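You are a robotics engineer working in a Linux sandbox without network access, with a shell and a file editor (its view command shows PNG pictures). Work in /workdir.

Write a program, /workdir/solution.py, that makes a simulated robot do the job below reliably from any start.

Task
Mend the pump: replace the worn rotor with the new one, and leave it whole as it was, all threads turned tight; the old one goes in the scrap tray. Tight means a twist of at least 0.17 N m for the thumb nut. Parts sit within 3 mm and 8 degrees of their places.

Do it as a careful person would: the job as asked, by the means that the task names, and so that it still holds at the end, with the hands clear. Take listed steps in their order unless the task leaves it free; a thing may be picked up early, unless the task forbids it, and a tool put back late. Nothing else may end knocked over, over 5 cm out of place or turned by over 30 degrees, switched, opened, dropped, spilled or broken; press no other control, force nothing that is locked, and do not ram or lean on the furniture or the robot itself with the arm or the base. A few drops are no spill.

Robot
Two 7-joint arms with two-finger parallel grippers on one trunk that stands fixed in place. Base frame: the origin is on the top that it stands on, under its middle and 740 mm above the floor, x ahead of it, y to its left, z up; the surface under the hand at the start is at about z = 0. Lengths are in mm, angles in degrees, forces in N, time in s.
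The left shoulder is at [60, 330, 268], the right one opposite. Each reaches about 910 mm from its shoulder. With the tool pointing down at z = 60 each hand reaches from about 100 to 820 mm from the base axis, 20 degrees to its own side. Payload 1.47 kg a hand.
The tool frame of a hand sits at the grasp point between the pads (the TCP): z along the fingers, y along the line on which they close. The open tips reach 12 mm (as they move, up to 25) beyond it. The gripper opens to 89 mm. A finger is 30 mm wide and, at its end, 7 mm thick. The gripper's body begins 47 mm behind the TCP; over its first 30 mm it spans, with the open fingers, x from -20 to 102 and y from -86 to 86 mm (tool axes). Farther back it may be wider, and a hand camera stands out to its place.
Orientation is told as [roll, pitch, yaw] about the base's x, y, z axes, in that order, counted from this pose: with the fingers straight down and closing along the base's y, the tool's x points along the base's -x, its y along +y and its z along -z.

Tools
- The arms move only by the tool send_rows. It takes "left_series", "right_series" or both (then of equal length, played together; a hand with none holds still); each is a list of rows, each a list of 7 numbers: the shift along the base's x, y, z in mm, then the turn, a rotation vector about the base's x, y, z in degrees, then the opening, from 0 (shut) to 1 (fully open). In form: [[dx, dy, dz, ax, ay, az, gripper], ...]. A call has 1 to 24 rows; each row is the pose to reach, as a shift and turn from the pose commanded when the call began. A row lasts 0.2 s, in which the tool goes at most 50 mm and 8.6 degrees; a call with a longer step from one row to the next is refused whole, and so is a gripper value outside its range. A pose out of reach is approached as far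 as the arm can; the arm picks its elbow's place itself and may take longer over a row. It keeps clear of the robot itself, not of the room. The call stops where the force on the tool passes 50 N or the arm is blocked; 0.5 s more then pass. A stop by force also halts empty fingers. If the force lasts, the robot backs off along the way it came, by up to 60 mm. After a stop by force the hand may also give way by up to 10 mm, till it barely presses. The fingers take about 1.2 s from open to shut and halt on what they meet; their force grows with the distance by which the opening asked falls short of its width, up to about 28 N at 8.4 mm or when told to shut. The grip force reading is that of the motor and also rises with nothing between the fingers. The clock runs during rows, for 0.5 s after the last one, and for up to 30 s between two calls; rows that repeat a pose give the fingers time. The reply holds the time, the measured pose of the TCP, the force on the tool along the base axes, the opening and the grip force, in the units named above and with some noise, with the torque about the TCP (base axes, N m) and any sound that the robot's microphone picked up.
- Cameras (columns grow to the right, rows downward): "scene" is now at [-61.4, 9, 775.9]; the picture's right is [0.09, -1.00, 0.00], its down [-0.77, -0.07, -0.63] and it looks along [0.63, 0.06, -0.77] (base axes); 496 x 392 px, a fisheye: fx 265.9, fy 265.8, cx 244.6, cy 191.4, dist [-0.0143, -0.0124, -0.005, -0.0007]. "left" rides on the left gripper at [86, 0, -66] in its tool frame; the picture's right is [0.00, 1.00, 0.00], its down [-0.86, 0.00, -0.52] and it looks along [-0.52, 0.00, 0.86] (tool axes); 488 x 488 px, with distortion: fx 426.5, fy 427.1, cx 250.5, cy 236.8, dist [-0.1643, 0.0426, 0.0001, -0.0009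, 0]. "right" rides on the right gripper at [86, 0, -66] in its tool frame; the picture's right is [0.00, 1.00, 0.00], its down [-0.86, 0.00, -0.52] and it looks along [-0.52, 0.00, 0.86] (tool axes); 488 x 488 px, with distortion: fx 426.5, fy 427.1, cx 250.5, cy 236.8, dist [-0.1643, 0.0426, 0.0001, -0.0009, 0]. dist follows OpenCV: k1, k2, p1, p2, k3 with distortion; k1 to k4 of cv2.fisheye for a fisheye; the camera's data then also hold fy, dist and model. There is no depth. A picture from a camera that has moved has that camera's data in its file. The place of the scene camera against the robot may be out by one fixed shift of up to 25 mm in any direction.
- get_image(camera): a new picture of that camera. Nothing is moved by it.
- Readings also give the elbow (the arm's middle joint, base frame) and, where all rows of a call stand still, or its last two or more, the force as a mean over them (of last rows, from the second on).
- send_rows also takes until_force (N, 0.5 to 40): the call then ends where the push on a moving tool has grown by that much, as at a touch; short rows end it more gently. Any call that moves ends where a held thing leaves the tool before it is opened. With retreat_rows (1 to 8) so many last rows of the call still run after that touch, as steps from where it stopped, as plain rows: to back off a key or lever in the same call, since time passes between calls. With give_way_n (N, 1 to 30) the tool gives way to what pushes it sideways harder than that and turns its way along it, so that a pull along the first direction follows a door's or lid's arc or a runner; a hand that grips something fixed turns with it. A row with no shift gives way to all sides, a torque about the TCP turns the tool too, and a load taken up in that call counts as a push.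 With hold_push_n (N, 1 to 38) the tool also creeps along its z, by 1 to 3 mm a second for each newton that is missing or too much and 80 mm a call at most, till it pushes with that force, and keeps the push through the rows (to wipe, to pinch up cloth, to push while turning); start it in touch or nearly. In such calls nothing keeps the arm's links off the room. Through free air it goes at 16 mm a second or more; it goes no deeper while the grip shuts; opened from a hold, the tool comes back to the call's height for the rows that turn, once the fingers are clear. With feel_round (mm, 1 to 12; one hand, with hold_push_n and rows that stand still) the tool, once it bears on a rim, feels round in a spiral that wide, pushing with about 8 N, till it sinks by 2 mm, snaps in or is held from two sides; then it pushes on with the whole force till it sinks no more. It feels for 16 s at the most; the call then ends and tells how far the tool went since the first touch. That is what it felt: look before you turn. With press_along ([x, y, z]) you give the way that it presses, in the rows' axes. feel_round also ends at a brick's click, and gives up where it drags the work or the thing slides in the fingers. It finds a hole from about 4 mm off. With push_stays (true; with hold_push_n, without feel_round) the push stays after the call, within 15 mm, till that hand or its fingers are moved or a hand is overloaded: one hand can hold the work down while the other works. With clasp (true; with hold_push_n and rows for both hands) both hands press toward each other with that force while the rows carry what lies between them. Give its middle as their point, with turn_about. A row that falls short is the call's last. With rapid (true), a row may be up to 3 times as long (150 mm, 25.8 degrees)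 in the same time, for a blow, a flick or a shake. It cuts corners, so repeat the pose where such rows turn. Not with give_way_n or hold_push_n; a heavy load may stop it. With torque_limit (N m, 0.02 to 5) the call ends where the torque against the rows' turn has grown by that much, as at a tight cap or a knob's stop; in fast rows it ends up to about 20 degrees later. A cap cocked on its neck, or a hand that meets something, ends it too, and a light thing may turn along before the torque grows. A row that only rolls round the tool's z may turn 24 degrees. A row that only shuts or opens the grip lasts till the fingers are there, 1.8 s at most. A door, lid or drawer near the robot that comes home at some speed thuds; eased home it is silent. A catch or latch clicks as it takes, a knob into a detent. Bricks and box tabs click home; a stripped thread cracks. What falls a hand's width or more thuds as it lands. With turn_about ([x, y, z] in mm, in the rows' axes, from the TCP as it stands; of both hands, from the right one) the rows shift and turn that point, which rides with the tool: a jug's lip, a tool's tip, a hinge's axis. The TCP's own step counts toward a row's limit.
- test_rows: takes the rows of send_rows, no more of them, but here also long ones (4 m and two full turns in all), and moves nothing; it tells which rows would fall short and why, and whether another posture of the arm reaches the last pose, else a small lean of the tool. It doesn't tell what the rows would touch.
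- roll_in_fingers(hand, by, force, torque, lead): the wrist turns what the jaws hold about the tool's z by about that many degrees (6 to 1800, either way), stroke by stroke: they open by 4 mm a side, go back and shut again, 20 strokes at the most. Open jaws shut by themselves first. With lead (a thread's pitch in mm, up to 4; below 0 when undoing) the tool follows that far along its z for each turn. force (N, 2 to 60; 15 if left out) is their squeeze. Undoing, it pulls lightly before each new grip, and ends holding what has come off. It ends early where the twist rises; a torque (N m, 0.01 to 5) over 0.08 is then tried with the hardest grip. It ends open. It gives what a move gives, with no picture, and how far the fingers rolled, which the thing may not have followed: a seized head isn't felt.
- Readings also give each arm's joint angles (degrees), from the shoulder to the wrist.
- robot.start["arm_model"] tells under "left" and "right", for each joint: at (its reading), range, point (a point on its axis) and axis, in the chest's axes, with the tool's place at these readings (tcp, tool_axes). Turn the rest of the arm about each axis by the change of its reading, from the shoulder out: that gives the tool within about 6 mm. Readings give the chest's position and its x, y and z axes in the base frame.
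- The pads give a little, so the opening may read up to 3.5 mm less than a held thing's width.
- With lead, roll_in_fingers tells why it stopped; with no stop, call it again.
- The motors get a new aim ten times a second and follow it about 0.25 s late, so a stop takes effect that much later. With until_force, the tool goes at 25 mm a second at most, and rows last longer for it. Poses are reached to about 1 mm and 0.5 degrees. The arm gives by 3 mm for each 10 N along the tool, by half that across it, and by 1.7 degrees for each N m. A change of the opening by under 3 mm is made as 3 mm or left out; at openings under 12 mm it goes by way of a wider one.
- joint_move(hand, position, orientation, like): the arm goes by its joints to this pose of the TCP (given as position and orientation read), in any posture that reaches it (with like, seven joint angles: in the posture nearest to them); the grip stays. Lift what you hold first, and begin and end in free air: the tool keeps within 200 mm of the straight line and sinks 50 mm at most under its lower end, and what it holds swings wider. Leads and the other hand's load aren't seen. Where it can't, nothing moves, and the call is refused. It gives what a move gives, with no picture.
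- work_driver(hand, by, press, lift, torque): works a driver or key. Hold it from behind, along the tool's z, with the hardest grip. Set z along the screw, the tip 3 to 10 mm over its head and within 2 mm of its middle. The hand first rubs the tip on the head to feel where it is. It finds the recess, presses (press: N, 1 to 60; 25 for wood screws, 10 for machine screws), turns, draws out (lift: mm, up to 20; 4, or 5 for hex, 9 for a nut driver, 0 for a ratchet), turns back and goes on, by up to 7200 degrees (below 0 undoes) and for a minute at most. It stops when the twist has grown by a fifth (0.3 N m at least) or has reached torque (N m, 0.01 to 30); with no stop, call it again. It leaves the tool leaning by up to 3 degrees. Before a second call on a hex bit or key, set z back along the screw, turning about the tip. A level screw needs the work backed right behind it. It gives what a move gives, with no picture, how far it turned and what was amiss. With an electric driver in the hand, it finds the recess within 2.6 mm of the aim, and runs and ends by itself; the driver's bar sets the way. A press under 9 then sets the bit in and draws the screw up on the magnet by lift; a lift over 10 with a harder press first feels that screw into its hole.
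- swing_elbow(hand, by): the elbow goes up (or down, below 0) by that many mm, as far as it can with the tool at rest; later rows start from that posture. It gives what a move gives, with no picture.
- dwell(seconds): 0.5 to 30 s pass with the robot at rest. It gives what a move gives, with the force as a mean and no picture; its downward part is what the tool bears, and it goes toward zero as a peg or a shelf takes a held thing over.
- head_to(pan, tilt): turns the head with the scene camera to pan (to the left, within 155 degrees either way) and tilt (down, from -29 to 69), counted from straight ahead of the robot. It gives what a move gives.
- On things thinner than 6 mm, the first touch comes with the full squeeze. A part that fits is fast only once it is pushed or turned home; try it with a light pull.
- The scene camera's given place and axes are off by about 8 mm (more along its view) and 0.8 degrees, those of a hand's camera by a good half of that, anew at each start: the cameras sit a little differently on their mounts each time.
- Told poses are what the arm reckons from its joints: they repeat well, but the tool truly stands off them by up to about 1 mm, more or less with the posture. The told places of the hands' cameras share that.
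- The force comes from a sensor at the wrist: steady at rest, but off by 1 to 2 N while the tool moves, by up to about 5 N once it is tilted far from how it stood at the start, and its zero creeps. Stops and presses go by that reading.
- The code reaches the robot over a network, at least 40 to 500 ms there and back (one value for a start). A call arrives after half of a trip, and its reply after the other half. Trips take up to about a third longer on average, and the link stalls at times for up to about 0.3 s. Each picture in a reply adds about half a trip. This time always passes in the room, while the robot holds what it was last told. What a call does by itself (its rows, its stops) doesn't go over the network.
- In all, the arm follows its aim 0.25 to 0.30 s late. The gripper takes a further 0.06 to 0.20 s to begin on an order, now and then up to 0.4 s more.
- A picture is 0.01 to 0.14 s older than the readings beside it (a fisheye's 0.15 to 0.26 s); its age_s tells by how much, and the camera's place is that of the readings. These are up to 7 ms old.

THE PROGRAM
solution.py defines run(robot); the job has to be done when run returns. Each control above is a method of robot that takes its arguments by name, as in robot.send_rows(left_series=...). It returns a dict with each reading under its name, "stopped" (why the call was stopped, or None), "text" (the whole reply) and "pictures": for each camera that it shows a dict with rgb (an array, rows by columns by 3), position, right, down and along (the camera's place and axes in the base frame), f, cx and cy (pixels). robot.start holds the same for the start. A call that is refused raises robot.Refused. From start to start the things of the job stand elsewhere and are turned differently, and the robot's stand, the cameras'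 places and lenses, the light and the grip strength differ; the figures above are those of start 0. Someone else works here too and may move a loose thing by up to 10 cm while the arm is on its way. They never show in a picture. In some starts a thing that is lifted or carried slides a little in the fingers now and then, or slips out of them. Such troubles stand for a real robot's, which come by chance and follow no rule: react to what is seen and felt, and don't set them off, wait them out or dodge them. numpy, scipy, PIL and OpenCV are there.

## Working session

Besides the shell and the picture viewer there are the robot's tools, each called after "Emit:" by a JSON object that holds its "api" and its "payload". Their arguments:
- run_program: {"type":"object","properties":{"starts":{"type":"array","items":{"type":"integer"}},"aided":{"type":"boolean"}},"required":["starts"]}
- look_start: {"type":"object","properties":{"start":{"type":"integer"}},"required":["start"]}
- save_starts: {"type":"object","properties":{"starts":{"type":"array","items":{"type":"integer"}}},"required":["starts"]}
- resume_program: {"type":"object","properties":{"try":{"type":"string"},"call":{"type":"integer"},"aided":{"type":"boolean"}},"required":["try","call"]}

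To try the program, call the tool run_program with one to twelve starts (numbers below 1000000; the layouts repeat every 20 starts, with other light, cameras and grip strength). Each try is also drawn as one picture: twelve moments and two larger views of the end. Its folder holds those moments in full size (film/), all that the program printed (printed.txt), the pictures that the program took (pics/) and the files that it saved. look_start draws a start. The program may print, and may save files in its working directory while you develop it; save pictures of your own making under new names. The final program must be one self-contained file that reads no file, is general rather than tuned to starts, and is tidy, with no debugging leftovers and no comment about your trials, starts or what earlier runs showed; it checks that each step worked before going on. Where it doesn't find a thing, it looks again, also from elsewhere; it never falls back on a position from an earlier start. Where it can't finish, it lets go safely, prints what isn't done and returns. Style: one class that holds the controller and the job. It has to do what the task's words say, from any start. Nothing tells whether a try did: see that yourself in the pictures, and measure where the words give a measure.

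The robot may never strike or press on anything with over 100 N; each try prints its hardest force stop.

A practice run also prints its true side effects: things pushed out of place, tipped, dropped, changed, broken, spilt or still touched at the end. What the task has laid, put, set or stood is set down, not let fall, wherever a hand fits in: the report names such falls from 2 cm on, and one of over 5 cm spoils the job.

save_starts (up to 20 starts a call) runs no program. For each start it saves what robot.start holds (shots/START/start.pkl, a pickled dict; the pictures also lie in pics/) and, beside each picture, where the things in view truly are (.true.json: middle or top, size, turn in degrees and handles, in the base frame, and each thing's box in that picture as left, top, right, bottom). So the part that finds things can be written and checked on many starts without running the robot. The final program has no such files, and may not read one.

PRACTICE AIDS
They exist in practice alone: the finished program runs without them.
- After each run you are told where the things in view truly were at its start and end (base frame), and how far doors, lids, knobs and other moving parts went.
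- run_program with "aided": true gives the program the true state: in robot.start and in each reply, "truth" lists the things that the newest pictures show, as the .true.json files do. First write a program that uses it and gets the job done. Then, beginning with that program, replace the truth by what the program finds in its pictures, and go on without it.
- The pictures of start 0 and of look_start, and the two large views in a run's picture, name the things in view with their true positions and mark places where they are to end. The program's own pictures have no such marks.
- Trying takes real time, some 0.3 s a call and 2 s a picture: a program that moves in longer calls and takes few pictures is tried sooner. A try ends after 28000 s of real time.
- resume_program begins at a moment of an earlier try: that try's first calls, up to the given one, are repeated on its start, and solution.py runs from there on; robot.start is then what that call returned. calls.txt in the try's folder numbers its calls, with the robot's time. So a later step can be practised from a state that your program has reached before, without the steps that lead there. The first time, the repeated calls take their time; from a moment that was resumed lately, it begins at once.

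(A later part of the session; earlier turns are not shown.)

```bash
cd /workdir; cat dev/build.sh dev/hook.py dev/drop.py dev/x4.py dev/lg.sh dev/off.py dev/t9.py
```

```text
#!/bin/bash
cd /workdir
{ cat dev/core.py; echo; echo "TRACE='take_off scrap put_on locate grasp set_down insert unscrew screw_on tighten free_hand survey park pick'.split()"; cat dev/hook.py; for f in "$@"; do cat $f; done; } > solution.py
python3 -c "import solution"


# ======================= development only =======================
import time as _time, pickle as _pickle, traceback as _tb
np.set_printoptions(suppress=True, linewidth=200, precision=2)
def _f(v, n=1): return '[' + ' '.join(('%.' + str(n) + 'f') % x for x in np.ravel(v)) + ']'
def _p(T):
    return 'None' if T is None else _f([*T[:3, 3], *Rotation.from_matrix(T[:3, :3]).as_euler('xyz', degrees=True)[::-1]])
class Dev(PumpRepair):
    WALL = 1400; MAXCALLS = 600; LOUD = False
    def __init__(s, robot):
        s.t0 = _time.time(); s.pics = []; s.states = {}; s.truth = None; s.log = open('log.txt', 'w')
        super().__init__(robot)
    def say(s, *a, top=False):
        print('%4d %6.1f' % (s.calls, s.state['time_s']), *a, file=s.log, flush=True)
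        if top: print('%4d %6.1f' % (s.calls, s.state['time_s']), *a)
    def call(s, control, **kw):
        if _time.time() - s.t0 > s.WALL or s.calls > s.MAXCALLS: raise SystemError('watchdog')
        r = super().call(control, **kw)
        if control == 'get_image':
            c = kw['camera']; p = dict(r['pictures'][c]); p['png'] = cv2.imencode('.png', p.pop('rgb')[:, :, ::-1])[1]
            if c != 'scene': p.update(tcp=s.state[c + '_position'], ori=s.state[c + '_orientation'], width=s.state[c + '_width'])
            p.update(cam=c, truth=r.get('truth'), mount=s.mount[c], pump=dict(s.pump), fitted=set(s.fitted), held=s.held, hold=s.hold, where=dict(s.where), call=s.calls, lens=dict(s.lens))
            s.pics.append(p); s.truth = r.get('truth')
            s.say('PIC', len(s.pics) - 1, c, '; '.join('%s %s y%.0f t%.0f' % (x['name'], _f([*x['centre'][:2], x['foot_top_z'][0]], 0), x['yaw'], x['tilt']) for x in (s.truth or []) if 'centre' in x and x['name'] != 'leaflet'))
        else:
            h = s.hand or 'right'; S = s.state
            extra = [l for l in r['text'].split('\n') if l and not l.startswith(('left_', 'right_', 'left joints', 'right joints', 'chest', 'head', 'time_s', 'stops so far'))]
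            s.say(control, h[0], {k: v for k, v in kw.items() if 'series' not in k and k not in ('hand', 'like', 'position', 'orientation')} or '', 'p', _f(S[h + '_position'] + s.bias[h]), 'o', _f(S[h + '_orientation']), 'F', _f(S[h + '_contact_force']), 'M', _f(S[h + '_moment'], 2), 'w', S[h + '_width'], 'g', S[h + '_gripper_force'], 'j', _f(S[h + '_joint angles'], 0), ' | '.join(x[:200] for x in extra).replace("the force on the tool changed by as much as was asked; the commanded pose now lies on the row's line, as far along as the tool got", 'TOUCH'))
            odd = [x for x in extra if 'as much as was asked' not in x and 'torque grew' not in x]
            if odd and control != 'dwell': s.say('  !!', control, ' | '.join(odd).replace('; the commanded pose is now the measured one', '')[:200], top=s.LOUD)
        return r
    def match(s, view, kind, *a, **k):
        P, q = super().match(view, kind, *a, **k); s.say('   match', kind, _p(P), 'q %.2f' % q); return P, q
    def fit(s, *a, **k):
        v, q = super().fit(*a, **k); s.lastq = q; return v, q
    def calibrate(s, hand):
        super().calibrate(hand); s.say('CAL', hand, 'mount', _p(s.mount[hand]), 'pump', _p(s.pump[hand]), 'lens', _f(s.lens[hand][:3,3],2), 'q %.2f' % s.lastq)
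    def measure_hold(s):
        old = s.hold; super().measure_hold(); s.say('HOLD', s.held, _p(old), '->', _p(s.hold), 'world', _p(s.measured(s.hand) @ s.hold))
    def run(s):
        try: super().run()
        except BaseException: print('CRASH', _tb.format_exc()[-400:]); s.say(_tb.format_exc())
        s.say('END wall %.0f' % (_time.time() - s.t0), top=True)
        _pickle.dump(s.pics, open('pics.pkl', 'wb')); _pickle.dump(s.states, open('states.pkl', 'wb'))
def _trace(name):
    def f(s, *a, **k):
        if name in ('take_off', 'scrap', 'put_on', 'free_hand', 'locate', 'insert', 'screw_on'): s.states[s.calls, name] = _pickle.dumps({k: v for k, v in vars(s).items() if k not in ('robot', 'state', 'log', 'pics', 'states', 't0', 'truth')})
        s.say('>>', name, *[_p(x) if getattr(x, 'shape', 0) == (4, 4) else x for x in a]); return getattr(PumpRepair, name)(s, *a, **k)
    setattr(Dev, name, f)
for _n in TRACE: 
    if hasattr(PumpRepair, _n): _trace(_n)
def run(robot):
    Dev(robot).run()

import random as _r
TRUE={'nut':'thumb nut','cover':'pump cover','rotor':'new rotor','worn':'worn rotor'}
class Drop(Dev):
    """injects drops at a random row of each carry"""
    P=0.8; fuse=None; washeld=None; drops=0; WALL=1700; MAXCALLS=900
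    def call(s,control,**kw):
        if not hasattr(s,'rng'): s.rng=_r.Random(int(sum(s.state['right_position'])*1000+s.robot.start['pictures']['scene']['rgb'].sum())); s.count={}
        if s.held!=s.washeld:
            s.washeld=s.held; s.fuse=None
            if s.held and s.count.get(s.held,0)<s.LIMIT[PARTS[s.held]['kind']] and s.rng.random()<s.P: s.fuse=s.rng.uniform(1.0,7.5)+s.state['time_s']
        if control=='send_rows' and s.held and s.fuse is not None:
            key=s.hand+'_series'; rows=kw[key]; k=int(max(0,(s.fuse-s.state['time_s']-0.3)/0.2))
            if k<len(rows)+2 and s.foot()>-50:
                k=min(k,len(rows)-1); rows=[list(r) for r in rows[:k+2]]
                for r in rows[k:]: r[6]=0.55
                kw[key]=rows; s.fuse=None; s.count[s.held]=s.count.get(s.held,0)+1
                r=super().call(control,**kw); r['stopped']='the held thing left the tool'; s.grip[s.hand]=0.55; s.lostname=s.held
                s.say('DROP',s.held,_f(s.reading('position'),0))
                return r
        return super().call(control,**kw)
    LIMIT={'nut':2,'cover':3,'rotor':3,'worn':2}

class X(Drop):
    lostname=None
    def true_pose(s,name,near):
        ts=[t for t in s.truth if t['name']==TRUE[PARTS[name]['kind']]]
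        if PARTS[name] is NUT:
            other='left nut' if name=='right nut' else 'right nut'
            ref=(s.pump['right']@s.seat_of(other))[:2,3] if other in s.fitted else s.where[other][:2,3]
            ts=sorted(ts,key=lambda t:norm(np.array(t['centre'][:2])-ref))[1:] or ts
        return ts[0] if ts else None
    def locate(s,name):
        if name!=s.lostname: return super().locate(name)
        s.lostname=None
        xy=s.where[name][:2,3]; yaw,_=s.stance(xy,200,s.obstacles(name))
        s.travel(xy,yaw,250,1.0); s.take(s.hand); i0=len(s.pics)-1
        t=s.true_pose(name,xy)
        if t is None: raise SystemError('gone')
        p=np.array(t['centre']); pump=s.pump['right'][:2,3]
        print('LANDED',name,'from',_f(xy-pump,0),'at',_f([*(p[:2]-pump),p[2]],0),'foot',t['foot_top_z'],'tilt',t['tilt'],'yaw',t['yaw'],'pic',i0)
        xy=p[:2]; s.use(s.hand_for(xy,pump)); yaw,_=s.stance(xy,p[2]+20,s.obstacles(name))
        s.travel(xy,yaw,170,1.0); s.take(s.hand)
        if t['tilt']>3 or t['foot_top_z'][0]>1:
            s.travel(xy,s.bearing(xy)+SIDE[s.hand]*(230 if abs(yaw-s.bearing(xy))<150 else 50),170,1.0); s.take(s.hand)
        if t['tilt']>25: s.survey(); raise SystemError('tumbled')
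        pose=s.pose(*xy,p[2]-PARTS[name]['height']/2,t['yaw']+90)
        s.where[name]=pose
        return pose
    def lift(s,by): super().lift(by)
    def pick(s,name):
        super().pick(name)
        if s.foot()>40: s.lift(26)
def run(robot): X(robot).run()
#!/bin/bash
# lg.sh run from to
awk -v a=$2 -v b=$3 '$1>=a && $1<=b' /workdir/runs/$1/log.txt | grep -v '  !! ' | sed -e 's/ j \[[^]]*\]//; s/; scrap tray[^;]*//; s/ M \[[^]]*\]//; s/send_rows //; s/until_force/uf/; s/; the commanded pose.*//; s/stopped in row/row/; s/(right hand)://; s/(left hand)://' | cut -c1-${4:-190}
import sys, pickle, numpy as np, cv2, json, glob
sys.path.insert(0,'/workdir/dev')
np.set_printoptions(suppress=True,linewidth=200,precision=2)
import importlib
core=importlib.import_module('core')
from scipy.spatial.transform import Rotation as R
from numpy.linalg import inv,norm
NOM=np.eye(4); NOM[:3,:3]=R.from_euler('xyz',[148.86,0,90],degrees=True).as_matrix(); NOM[:3,3]=-86.4,0,66
class Off(core.PumpRepair):
    def __init__(s):
        s.mount={c:np.eye(4) for c in ('left','right','scene')}
        s.fitted={'right nut','left nut','cover','worn rotor'}; s.pump={}; s.where={}; s.held=None; s.sent={}; s.bias={}; s.lens={h:NOM for h in ('left','right')}
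    def call(s,k,camera=None): return {'pictures':{camera:s.pic}}
    def measured(s,h): return s.pose(*s.pic['tcp'],*s.pic['ori'][::-1])
    def load(s,p,cam):
        if isinstance(p,str): p=pickle.load(open(p,'rb'))
        if 'png' in p: p=dict(p,rgb=cv2.imdecode(p['png'],1)[:,:,::-1])
        if 'lens' in p: s.lens=p['lens']
        if 'mount' in p: s.mount[cam]=p['mount']
        s.pic=p; s.state={cam+'_width':p.get('width',89)}
        return s.take(cam)
    def draw(s,v,items=(),sc=1.0):
        im=v['rgb'][:,:,::-1].copy()
        im=cv2.resize(im,None,fx=sc,fy=sc,interpolation=cv2.INTER_CUBIC)
        f=cv2.resize(v['free'],None,fx=sc,fy=sc)
        cs,_=cv2.findContours(np.uint8(f<0.5),cv2.RETR_EXTERNAL,cv2.CHAIN_APPROX_NONE); cv2.drawContours(im,cs,-1,(255,0,255),1)
        for shape,pose in items:
            if isinstance(shape,str): shape=s.shape(shape)
            for _,px,*_ in s.outline(v,v['eye']@pose,shape):
                for p in px: cv2.circle(im,tuple(int(round(c)) for c in (p+.5)*sc-.5),1,(0,255,0),-1)
        return im
def grid(ims,cols):
    H=max(i.shape[0] for i in ims); W=max(i.shape[1] for i in ims)
    ims=[cv2.copyMakeBorder(i,0,H-i.shape[0],0,W-i.shape[1],0) for i in ims]
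    while len(ims)%cols: ims.append(ims[0]*0)
    return np.vstack([np.hstack(ims[i:i+cols]) for i in range(0,len(ims),cols)])
from off import *
o=Off(); ims=[]
def add(run,i,sc=0.8):
    P=pickle.load(open(f'/workdir/runs/{run}/pics.pkl','rb')); p=P[i]; v=o.load(p,p['cam'])
    items=[]
    if p['held']: items=[(core.PARTS[p['held']]['kind'],v['hand']@p['hold'])]
    im=o.draw(v,items,sc); cv2.putText(im,f'{run} #{i}',(3,14),0,0.5,(0,255,0),1); ims.append(im)
for a in sys.argv[2:]:
    r,i=a.split(':'); add(r,int(i))
cv2.imwrite('/workdir/dev/a.png',grid(ims,int(sys.argv[1])))
```

```bash
cd /workdir; cp dev/core.py dev/core_v3a.py; bash dev/build.sh
```

```text
(no output)
```

Emit:
{"api": "run_program", "payload": {"starts": [32,34,35,37], "aided": true}}

```text
start 32: the program ran to its end; ended at 323 s after 122 calls; force stops 0; side effects: none; picture: runs/016_start32/film.png
truly, at the start (base frame, mm): new rotor middle [177.0, -46.0, 18.0], turned -106.0 degrees; pump cover middle [310.0, 0.0, 87.0], turned -90.0 degrees; thumb nut middle [310.0, 52.0, 89.0], turned -90.0 degrees; thumb nut middle [310.0, -52.0, 89.0], turned -90.0 degrees; worn rotor middle [310.0, 0.0, 74.0], turned -90.0 degrees; scrap tray top [290.0, 250.0, 4.0], turned -90.0 degrees; leaflet middle [650.0, 92.0, 133.0], turned -91.0 degrees; scrap tray middle [290.0, 250.0, 14.0], turned -90.0 degrees
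truly, at the end (base frame, mm): new rotor middle [177.0, -46.0, 18.0], turned -106.0 degrees; pump cover middle [466.0, -4.0, 13.0], turned -165.0 degrees; thumb nut middle [190.0, 55.0, 10.0], turned 141.0 degrees; thumb nut middle [310.0, -162.0, 10.0], turned 128.0 degrees; worn rotor middle [289.0, 249.0, 22.0], turned -60.0 degrees; scrap tray top [290.0, 250.0, 4.0], turned -90.0 degrees; scrap tray middle [290.0, 250.0, 14.0], turned -90.0 degrees
Could not put the new rotor in: the right hand did not get through.
Could not put the new rotor in: the right hand did not get through.
Could not put the new rotor in: the right hand did not get through.
Could not put the new rotor in: the right hand did not get through.
Not done: put the new rotor in, put the cover on, screw the right nut on, screw the left nut on
 122  323.1 END wall 379

start 34: the program ran to its end; ended at 585 s after 249 calls; force stops 0; side effects: none; picture: runs/016_start34/film.png
truly, at the start (base frame, mm): new rotor middle [271.0, -200.0, 18.0], turned -99.0 degrees; pump cover middle [360.0, 0.0, 87.0], turned -90.0 degrees; thumb nut middle [360.0, 52.0, 89.0], turned -90.0 degrees; thumb nut middle [360.0, -52.0, 89.0], turned -90.0 degrees; worn rotor middle [360.0, 0.0, 74.0], turned -90.0 degrees; scrap tray top [340.0, 250.0, 4.0], turned -90.0 degrees; scrap tray middle [340.0, 250.0, 14.0], turned -90.0 degrees; leaflet middle [603.0, -15.0, 133.0], turned -82.0 degrees
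truly, at the end (base frame, mm): new rotor middle [360.0, 0.0, 74.0], turned -90.0 degrees; pump cover middle [361.0, 0.0, 87.0], turned -90.0 degrees; thumb nut middle [360.0, 52.0, 88.0], turned 67.0 degrees; thumb nut middle [360.0, -52.0, 88.0], turned -4.0 degrees; worn rotor middle [339.0, 250.0, 22.0], turned -45.0 degrees; scrap tray top [340.0, 250.0, 4.0], turned -90.0 degrees; scrap tray middle [340.0, 250.0, 14.0], turned -90.0 degrees
Could not take the right nut off: the right nut is not in the fingers.
Could not screw the right nut on: the right nut is not in the fingers.
The pump is mended.
 249  584.6 END wall 715

start 35: the program ran to its end; ended at 573 s after 244 calls; force stops 0; side effects: none; picture: runs/016_start35/film.png
truly, at the start (base frame, mm): new rotor middle [147.0, 82.0, 18.0], turned -38.0 degrees; pump cover middle [310.0, 100.0, 87.0], turned -90.0 degrees; thumb nut middle [310.0, 152.0, 89.0], turned -90.0 degrees; thumb nut middle [310.0, 48.0, 89.0], turned -90.0 degrees; worn rotor middle [310.0, 100.0, 74.0], turned -90.0 degrees; scrap tray top [290.0, 350.0, 4.0], turned -90.0 degrees; leaflet middle [598.0, -7.0, 133.0], turned -75.0 degrees; scrap tray middle [290.0, 350.0, 14.0], turned -90.0 degrees; glove box middle [680.0, 630.0, 35.0], turned -84.0 degrees
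truly, at the end (base frame, mm): new rotor middle [310.0, 100.0, 74.0], turned 0.0 degrees; pump cover middle [310.0, 100.0, 87.0], turned -90.0 degrees; thumb nut middle [310.0, 152.0, 88.0], turned 95.0 degrees; thumb nut middle [310.0, 48.0, 88.0], turned 70.0 degrees; worn rotor middle [290.0, 350.0, 22.0], turned 60.0 degrees; scrap tray top [290.0, 350.0, 4.0], turned -90.0 degrees; scrap tray middle [290.0, 350.0, 14.0], turned -90.0 degrees
Could not put the new rotor in: the right hand did not get through.
The pump is mended.
 244  573.4 END wall 696

start 37: the program ran to its end; ended at 605 s after 237 calls; force stops 0; side effects: none; picture: runs/016_start37/film.png
truly, at the start (base frame, mm): new rotor middle [242.0, -210.0, 18.0], turned 110.0 degrees; pump cover middle [310.0, -50.0, 87.0], turned -90.0 degrees; thumb nut middle [310.0, 2.0, 89.0], turned -90.0 degrees; thumb nut middle [310.0, -102.0, 89.0], turned -90.0 degrees; worn rotor middle [310.0, -50.0, 74.0], turned -90.0 degrees; scrap tray top [290.0, 200.0, 4.0], turned -90.0 degrees; leaflet middle [580.0, -174.0, 133.0], turned -100.0 degrees; scrap tray middle [290.0, 200.0, 14.0], turned -90.0 degrees
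truly, at the end (base frame, mm): new rotor middle [310.0, -50.0, 74.0], turned -180.0 degrees; pump cover middle [310.0, -50.0, 87.0], turned -90.0 degrees; thumb nut middle [310.0, 2.0, 88.0], turned 96.0 degrees; thumb nut middle [310.0, -102.0, 88.0], turned 27.0 degrees; worn rotor middle [289.0, 200.0, 22.0], turned -53.0 degrees; scrap tray top [290.0, 200.0, 4.0], turned -90.0 degrees; scrap tray middle [290.0, 200.0, 14.0], turned -90.0 degrees
Could not put the cover on: the cover is not in the fingers.
The pump is mended.
 237  604.7 END wall 751
```

```bash
cd /workdir; bash dev/lg.sh 016_start32 104 122 260; grep -n "did not\|!!" runs/016_start35/log.txt | cut -c1-250 | head
```

```text
 104  281.4 l {'uf': 15} p [310.8 -1.6 145.2] o [0.3 0.0 0.1] F [-0.1 0.0 -0.2] w 18.1 g 27.7 
 105  285.0 l  p [290.5 249.7 87.7] o [0.3 0.0 30.1] F [0.0 0.0 0.0] w 18.1 g 28.0 
 106  285.0 PIC 14 left new rotor [177 -46 0] y-106 t0; pump cover [466 -4 0] y-165 t0; thumb nut [190 55 0] y141 t0; thumb nut [310 -162 0] y128 t0; worn rotor [290 250 43] y-60 t0
 106  285.0    match tray [289.1 249.0 0.0 -0.2 0.0 0.0] q 0.65
 106  285.0 >> set_down [289.05 248.95] 30.0 4
 107  286.3 l  p [289.7 248.8 87.9] o [0.2 0.0 30.1] F [0.1 0.2 0.2] w 18.1 g 28.0 
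 108  288.1 l {'uf': 6} p [289.7 248.5 58.2] o [0.0 -0.3 30.1] F [0.1 -0.1 0.2] w 18.1 g 28.0 
 109  289.8 l {'uf': 3} p [289.8 248.0 49.1] o [0.0 -0.3 30.1] F [-0.2 -0.1 1.1] w 18.1 g 27.8 row 5  TOUCH
 110  291.2 l  p [289.8 248.0 49.1] o [0.0 -0.3 30.1] F [0.2 -0.1 0.5] w 44.8 g 0.0 
 111  292.5 l  p [288.8 248.4 150.4] o [-0.1 -0.5 30.1] F [0.0 0.3 0.5] w 44.8 g 0.1 
 111  292.5 >> put_on new rotor
 111  292.5 >> pick new rotor
 111  292.5 >> locate new rotor
 111  292.5 >> park left
 112  293.6 l  p [289.5 248.6 200.4] o [-0.1 -0.3 30.1] F [-0.1 0.3 0.0] w 44.8 g 0.1 
 113  296.9 l  p [259.7 500.0 319.6] o [-0.2 -0.2 30.1] F [0.0 0.2 0.3] w 88.7 g 0.0 
 114  298.4 joint_move l  p [260.5 498.2 319.5] o [0.2 -0.1 85.7] F [0.0 0.1 0.3] w 88.7 g 0.0 
 115  304.3 r  p [172.7 -48.2 150.2] o [-0.2 -0.2 -89.9] F [0.5 -0.2 0.3] w 44.5 g 0.0 
 116  304.3 PIC 15 right new rotor [177 -46 0] y-106 t0; pump cover [466 -4 0] y-165 t0; thumb nut [190 55 0] y141 t0; thumb nut [310 -162 0] y128 t0; worn rotor [289 249 4] y-60 t0
 116  304.3    match rotor [176.6 -47.0 0.0 -15.5 0.0 0.0] q 0.94
 116  304.3 >> grasp new rotor [176.6 -47.0 0.0 -15.5 0.0 0.0]
 117  309.9 r  p [175.1 -47.7 618.3] o [0.4 -0.2 -45.4] F [0.2 0.0 0.1] w 44.5 g 0.1 right hand out of reach, approached as far as the arm can: row 21 (row 21: the arm is stretched; short by 8.0 mm and 0.0 degrees)
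 117  309.9 >> free_hand
 117  309.9 >> put_on new rotor
 117  309.9 >> pick new rotor
 117  309.9 >> locate new rotor
 118  310.8 r  p [174.9 -47.7 618.7] o [0.3 -0.1 -45.3] F [0.2 0.0 0.1] w 44.5 g 0.0 right hand out of reach, approached as far as the arm can: row 1 (row 1: the arm is stretched; short by 20.0 mm and 0.0 degrees)
 118  310.8 >> free_hand
 118  310.8 >> put_on new rotor
 118  310.8 >> pick new rotor
 118  310.8 >> locate new rotor
 119  311.7 r  p [174.9 -48.1 620.7] o [0.4 -0.1 -45.4] F [0.3 -0.2 0.2] w 44.5 g 0.0 right hand out of reach, approached as far as the arm can: row 1 (row 1: the arm is stretched; short by 18.0 mm and 0.0 degrees)
 119  311.7 >> free_hand
 119  311.7 >> put_on new rotor
 119  311.7 >> pick new rotor
 119  311.7 >> locate new rotor
 120  312.8 r  p [175.5 -48.3 624.8] o [0.3 -0.2 -45.4] F [0.4 -0.6 0.5] w 44.5 g 0.0 right hand out of reach, approached as far as the arm can: row 1 (row 1: the arm is stretched; short by 16.0 mm and 0.0 degrees)
 120  312.8 >> free_hand
 120  312.8 >> park right
 121  318.9 r  p [260.1 -499.8 320.3] o [0.1 -0.1 -45.1] F [0.2 -0.1 0.1] w 88.7 g 0.0 
 122  323.1 joint_move r  p [260.2 -500.1 320.6] o [0.1 0.0 -85.4] F [0.5 -0.2 0.1] w 88.7 g 0.0 
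 122  323.1 END wall 379
164: 126  320.6   !! send_rows right hand out of reach, approached as far as the arm can: row 20 (row 20: the arm is stretched; short by 23.0 mm and 0.0 degrees)
```

```bash
cd /workdir; for r in runs/014_* runs/016_*; do n=$(grep "left the tool\|no longer\|slipped" $r/log.txt | grep -v '!!' | awk '{print $1}'); for k in $n; do echo "== $r"; bash dev/lg.sh $(basename $r) $((k-2)) $k 150 | grep -v "PIC\|match\|>> free\|>> put\|>> take\|>> pick\|>> loc"; done; done
```

```text
== runs/014_start22
  95  261.2 r {'uf': 15} p [309.7 -51.1 133.0] o [0.1 0.2 -0.3] F [-0.2 0.1 -0.8] w 28.1 g 28.0 
  95  261.2 >> set_down [ 370 -246] -180.17738460256209
  96  262.1 r  p [309.4 -51.2 150.3] o [0.1 0.2 -0.3] F [-0.4 0.1 -0.6] w 28.1 g 28.0 
  97  264.4 r  p [331.9 -123.0 149.8] o [0.1 0.2 -66.8] F [-0.4 0.0 0.0] w 0.0 g 14.9 row 9  the held thing left the tool
== runs/014_start33
  94  248.1 r  p [360.3 -99.5 106.5] o [0.0 0.3 -0.2] F [0.0 0.1 0.8] w 28.1 g 27.9 
  95  250.0 r {'uf': 15} p [359.9 -99.2 132.7] o [0.1 0.3 -0.2] F [0.1 0.1 -0.1] w 28.1 g 27.8 
  95  250.0 >> set_down [ 334 -306] -180.08222252860958
  96  251.2 r  p [360.4 -99.6 150.0] o [0.1 0.3 -0.2] F [0.2 -0.2 0.7] w 0.0 g 8.4 row 1  the held thing left the tool
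== runs/014_start36
 212  486.6 HOLD left nut [-0.4 0.0 -28.8 -15.2 -0.3 -0.1] -> [-0.2 -0.1 -28.8 -15.3 -0.3 -0.1] q 0.85 world [237.6 67.0 -0.4 -0.2 -0.1 0.0]
 212  486.6 >> insert 84 16
 213  488.4 r  p [237.1 66.8 149.7] o [-0.1 0.0 15.1] F [0.1 0.2 -0.3] w 24.8 g 27.9 
 214  489.9 r  p [358.0 51.1 149.8] o [-0.1 0.2 0.8] F [-0.1 -0.3 0.3] w 0.0 g 19.3 heard: thud | row 4  the held thing left the tool
== runs/014_start38
  84  232.9 r  p [311.8 151.4 149.6] o [-0.1 -0.1 14.6] F [-0.3 0.1 -0.2] w 24.8 g 27.6 
  85  238.4 r  p [311.1 12.0 149.2] o [-0.1 -0.1 -168.1] F [-0.1 0.1 0.0] w 24.8 g 27.9 
  86  241.4 r  p [311.1 -54.3 149.5] o [0.0 -0.1 104.7] F [-0.1 0.0 -0.1] w 0.0 g 11.4 heard: thud | row 11  the held thing left the tool
== runs/014_start38
 159  395.3 HOLD cover [-0.9 0.0 -33.9 0.3 0.4 0.2] -> [-0.6 0.2 -33.9 0.3 0.4 0.2] q 0.69 world [178.5 -65.9 -0.0 -174.7 0.1 0.1]
 159  395.3 >> insert 74.0 28
 160  397.2 r  p [178.1 -65.7 149.6] o [0.0 0.1 -174.7] F [-0.3 0.1 -0.3] w 24.4 g 1.3 
 161  397.9 r  p [179.2 -64.6 149.4] o [0.1 0.1 -173.7] F [0.0 -0.1 -0.2] w 0.0 g 21.9 heard: thud | row 1  the held thing left the tool
== runs/014_start42
  95  249.3 r {'uf': 15} p [310.5 -50.1 133.3] o [0.2 0.0 0.3] F [0.2 -0.8 -0.5] w 28.1 g 28.3 
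  95  249.3 >> set_down [ 370 -246] -30.0218211103632
  96  250.2 r  p [310.9 -50.7 150.2] o [0.2 0.0 0.2] F [-0.3 -0.4 0.6] w 28.1 g 27.5 
  97  252.1 r  p [364.4 -228.9 150.1] o [0.2 0.1 -27.1] F [0.2 -0.8 0.5] w 0.0 g 19.1 row 6  the held thing left the tool
== runs/016_start34
  52  137.7 r {'uf': 5} p [360.3 -51.2 117.0] o [0.0 0.3 -5.0] F [0.0 0.3 0.0] w 24.5 g 28.1 
  53  139.1 r {'uf': 15} p [360.0 -51.1 132.3] o [0.0 0.3 -5.0] F [-0.3 0.2 0.1] w 24.5 g 28.0 
  53  139.1 >> set_down [ 358 -150] -275.1128717431527
  54  140.6 r  p [359.3 -134.2 109.5] o [-0.3 0.1 -14.8] F [0.2 0.5 0.3] w 0.0 g 21.7 heard: thud | row 5  the held thing left the tool
== runs/016_start34
 159  376.8 r  p [358.7 -149.7 28.8] o [0.1 0.1 104.9] F [0.2 0.1 0.3] w 24.8 g 28.3 
 160  376.8 HOLD right nut [0.2 0.0 -28.8 -104.9 -0.1 0.1] -> [-0.6 -0.1 -28.1 -103.1 -0.1 0.1] world [358.9 -150.6 0.5 1.8 0.0 0.0]
 160  376.8 >> insert 84
 161  378.8 r  p [358.7 -149.4 70.4] o [0.1 0.2 -175.8] F [0.2 0.0 0.3] w 0.0 g 22.0 row 7  the held thing left the tool
== runs/016_start37
 132  351.5 r  p [370.7 -243.9 33.3] o [-0.2 -0.1 -33.4] F [0.0 0.2 0.1] w 28.2 g 28.3 
 133  351.5 HOLD cover [0.1 0.0 -33.3 -0.1 0.1 0.2] -> [-0.6 0.2 -33.8 -0.1 0.1 0.2] world [370.6 -243.9 -0.0 -33.5 0.0 0.0]
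 133  351.5 >> insert 74.0
 134  353.8 r  p [368.7 -240.9 76.0] o [0.5 -0.2 -32.1] F [-0.1 0.2 0.1] w 0.0 g 21.3 row 6  the held thing left the tool
```

```bash
cd /workdir; grep -H LANDED runs/015_*/printed.txt | sed 's/runs.015_start//; s/.printed.txt//' | awk '{print}' | cut -c1-130
```

```text
43:LANDED right nut from [-0 -52] at [0 -52 93] foot [84.0, 103.0] tilt 0 yaw 130.0 pic 12
43:LANDED right nut from [-54 -18] at [-27 -44 91] foot [73.0, 108.0] tilt 39 yaw 127.0 pic 16
44:LANDED right nut from [-110 -42] at [-109 -42 10] foot [0.0, 19.0] tilt 0 yaw 122.0 pic 12
44:LANDED right nut from [-110 -41] at [-101 -92 13] foot [-4.0, 29.0] tilt 90 yaw -169.0 pic 15
45:LANDED right nut from [-119 68] at [-118 68 10] foot [0.0, 19.0] tilt 0 yaw 148.0 pic 12
45:LANDED left nut from [-0 52] at [0 52 93] foot [84.0, 103.0] tilt 0 yaw 126.0 pic 16
45:LANDED cover from [11 -47] at [101 -61 20] foot [0.0, 41.0] tilt 11 yaw -86.0 pic 22
45:LANDED cover from [67 -233] at [68 -223 22] foot [0.0, 45.0] tilt 9 yaw 137.0 pic 26
45:LANDED cover from [61 -268] at [60 -267 13] foot [0.0, 25.0] tilt 0 yaw 138.0 pic 30
45:LANDED worn rotor from [-20 250] at [-11 242 22] foot [4.0, 40.0] tilt 0 yaw -56.0 pic 36
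46:LANDED right nut from [-120 -5] at [-120 -7 10] foot [0.0, 19.0] tilt 0 yaw 163.0 pic 12
46:LANDED left nut from [-121 78] at [-238 22 13] foot [-1.0, 27.0] tilt 90 yaw -72.0 pic 16
47:LANDED right nut from [-83 -20] at [-163 -34 10] foot [0.0, 19.0] tilt 0 yaw 129.0 pic 12
47:LANDED right nut from [-110 -8] at [-218 345 13] foot [-4.0, 29.0] tilt 90 yaw -62.0 pic 15
48:LANDED left nut from [-60 60] at [35 47 89] foot [79.0, 98.0] tilt 180 yaw 28.0 pic 13
49:LANDED left nut from [-0 53] at [-307 327 12] foot [-2.0, 27.0] tilt 90 yaw -57.0 pic 13
50:LANDED right nut from [-122 6] at [-123 5 10] foot [0.0, 19.0] tilt 0 yaw 147.0 pic 12
50:LANDED right nut from [-122 5] at [-125 23 13] foot [-5.0, 30.0] tilt 90 yaw -168.0 pic 15
51:LANDED right nut from [-119 54] at [-117 55 10] foot [0.0, 19.0] tilt 0 yaw 144.0 pic 12
51:LANDED right nut from [-119 42] at [-117 46 10] foot [0.0, 19.0] tilt 0 yaw 99.0 pic 15
51:LANDED left nut from [-119 -42] at [-117 -42 10] foot [0.0, 19.0] tilt 0 yaw 139.0 pic 19
51:LANDED cover from [49 -198] at [52 -198 13] foot [0.0, 25.0] tilt 0 yaw -89.0 pic 22
51:LANDED cover from [49 -199] at [48 -199 13] foot [0.0, 25.0] tilt 0 yaw -89.0 pic 25
51:LANDED new rotor from [1 0] at [-216 98 17] foot [-18.0, 52.0] tilt 126 yaw -168.0 pic 32
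52:LANDED right nut from [-120 54] at [-119 54 10] foot [0.0, 19.0] tilt 0 yaw 98.0 pic 12
52:LANDED left nut from [1 20] at [-3 27 89] foot [79.0, 98.0] tilt 0 yaw 111.0 pic 16
53:LANDED right nut from [-110 11] at [-110 13 10] foot [0.0, 19.0] tilt 0 yaw 140.0 pic 12
53:LANDED right nut from [-110 10] at [-109 11 10] foot [0.0, 19.0] tilt 0 yaw 140.0 pic 15
53:LANDED left nut from [-110 94] at [-109 96 10] foot [0.0, 19.0] tilt 0 yaw 103.0 pic 19
53:LANDED left nut from [-110 94] at [-111 96 10] foot [0.0, 19.0] tilt 0 yaw 76.0 pic 24
53:LANDED worn rotor from [-4 62] at [8 12 89] foot [56.0, 123.0] tilt 39 yaw -61.0 pic 29
54:LANDED right nut from [-111 6] at [-854 253 -727] foot [-745.0, -710.0] tilt 90 yaw 157.0 pic 12
```

```bash
cd /workdir; python3 dev/t9.py 3 015_start43:16 015_start43:17 015_start43:18 015_start48:13 015_start48:14 015_start48:15 015_start53:29 015_start53:30 015_start53:31
```

```text
(no output)
```

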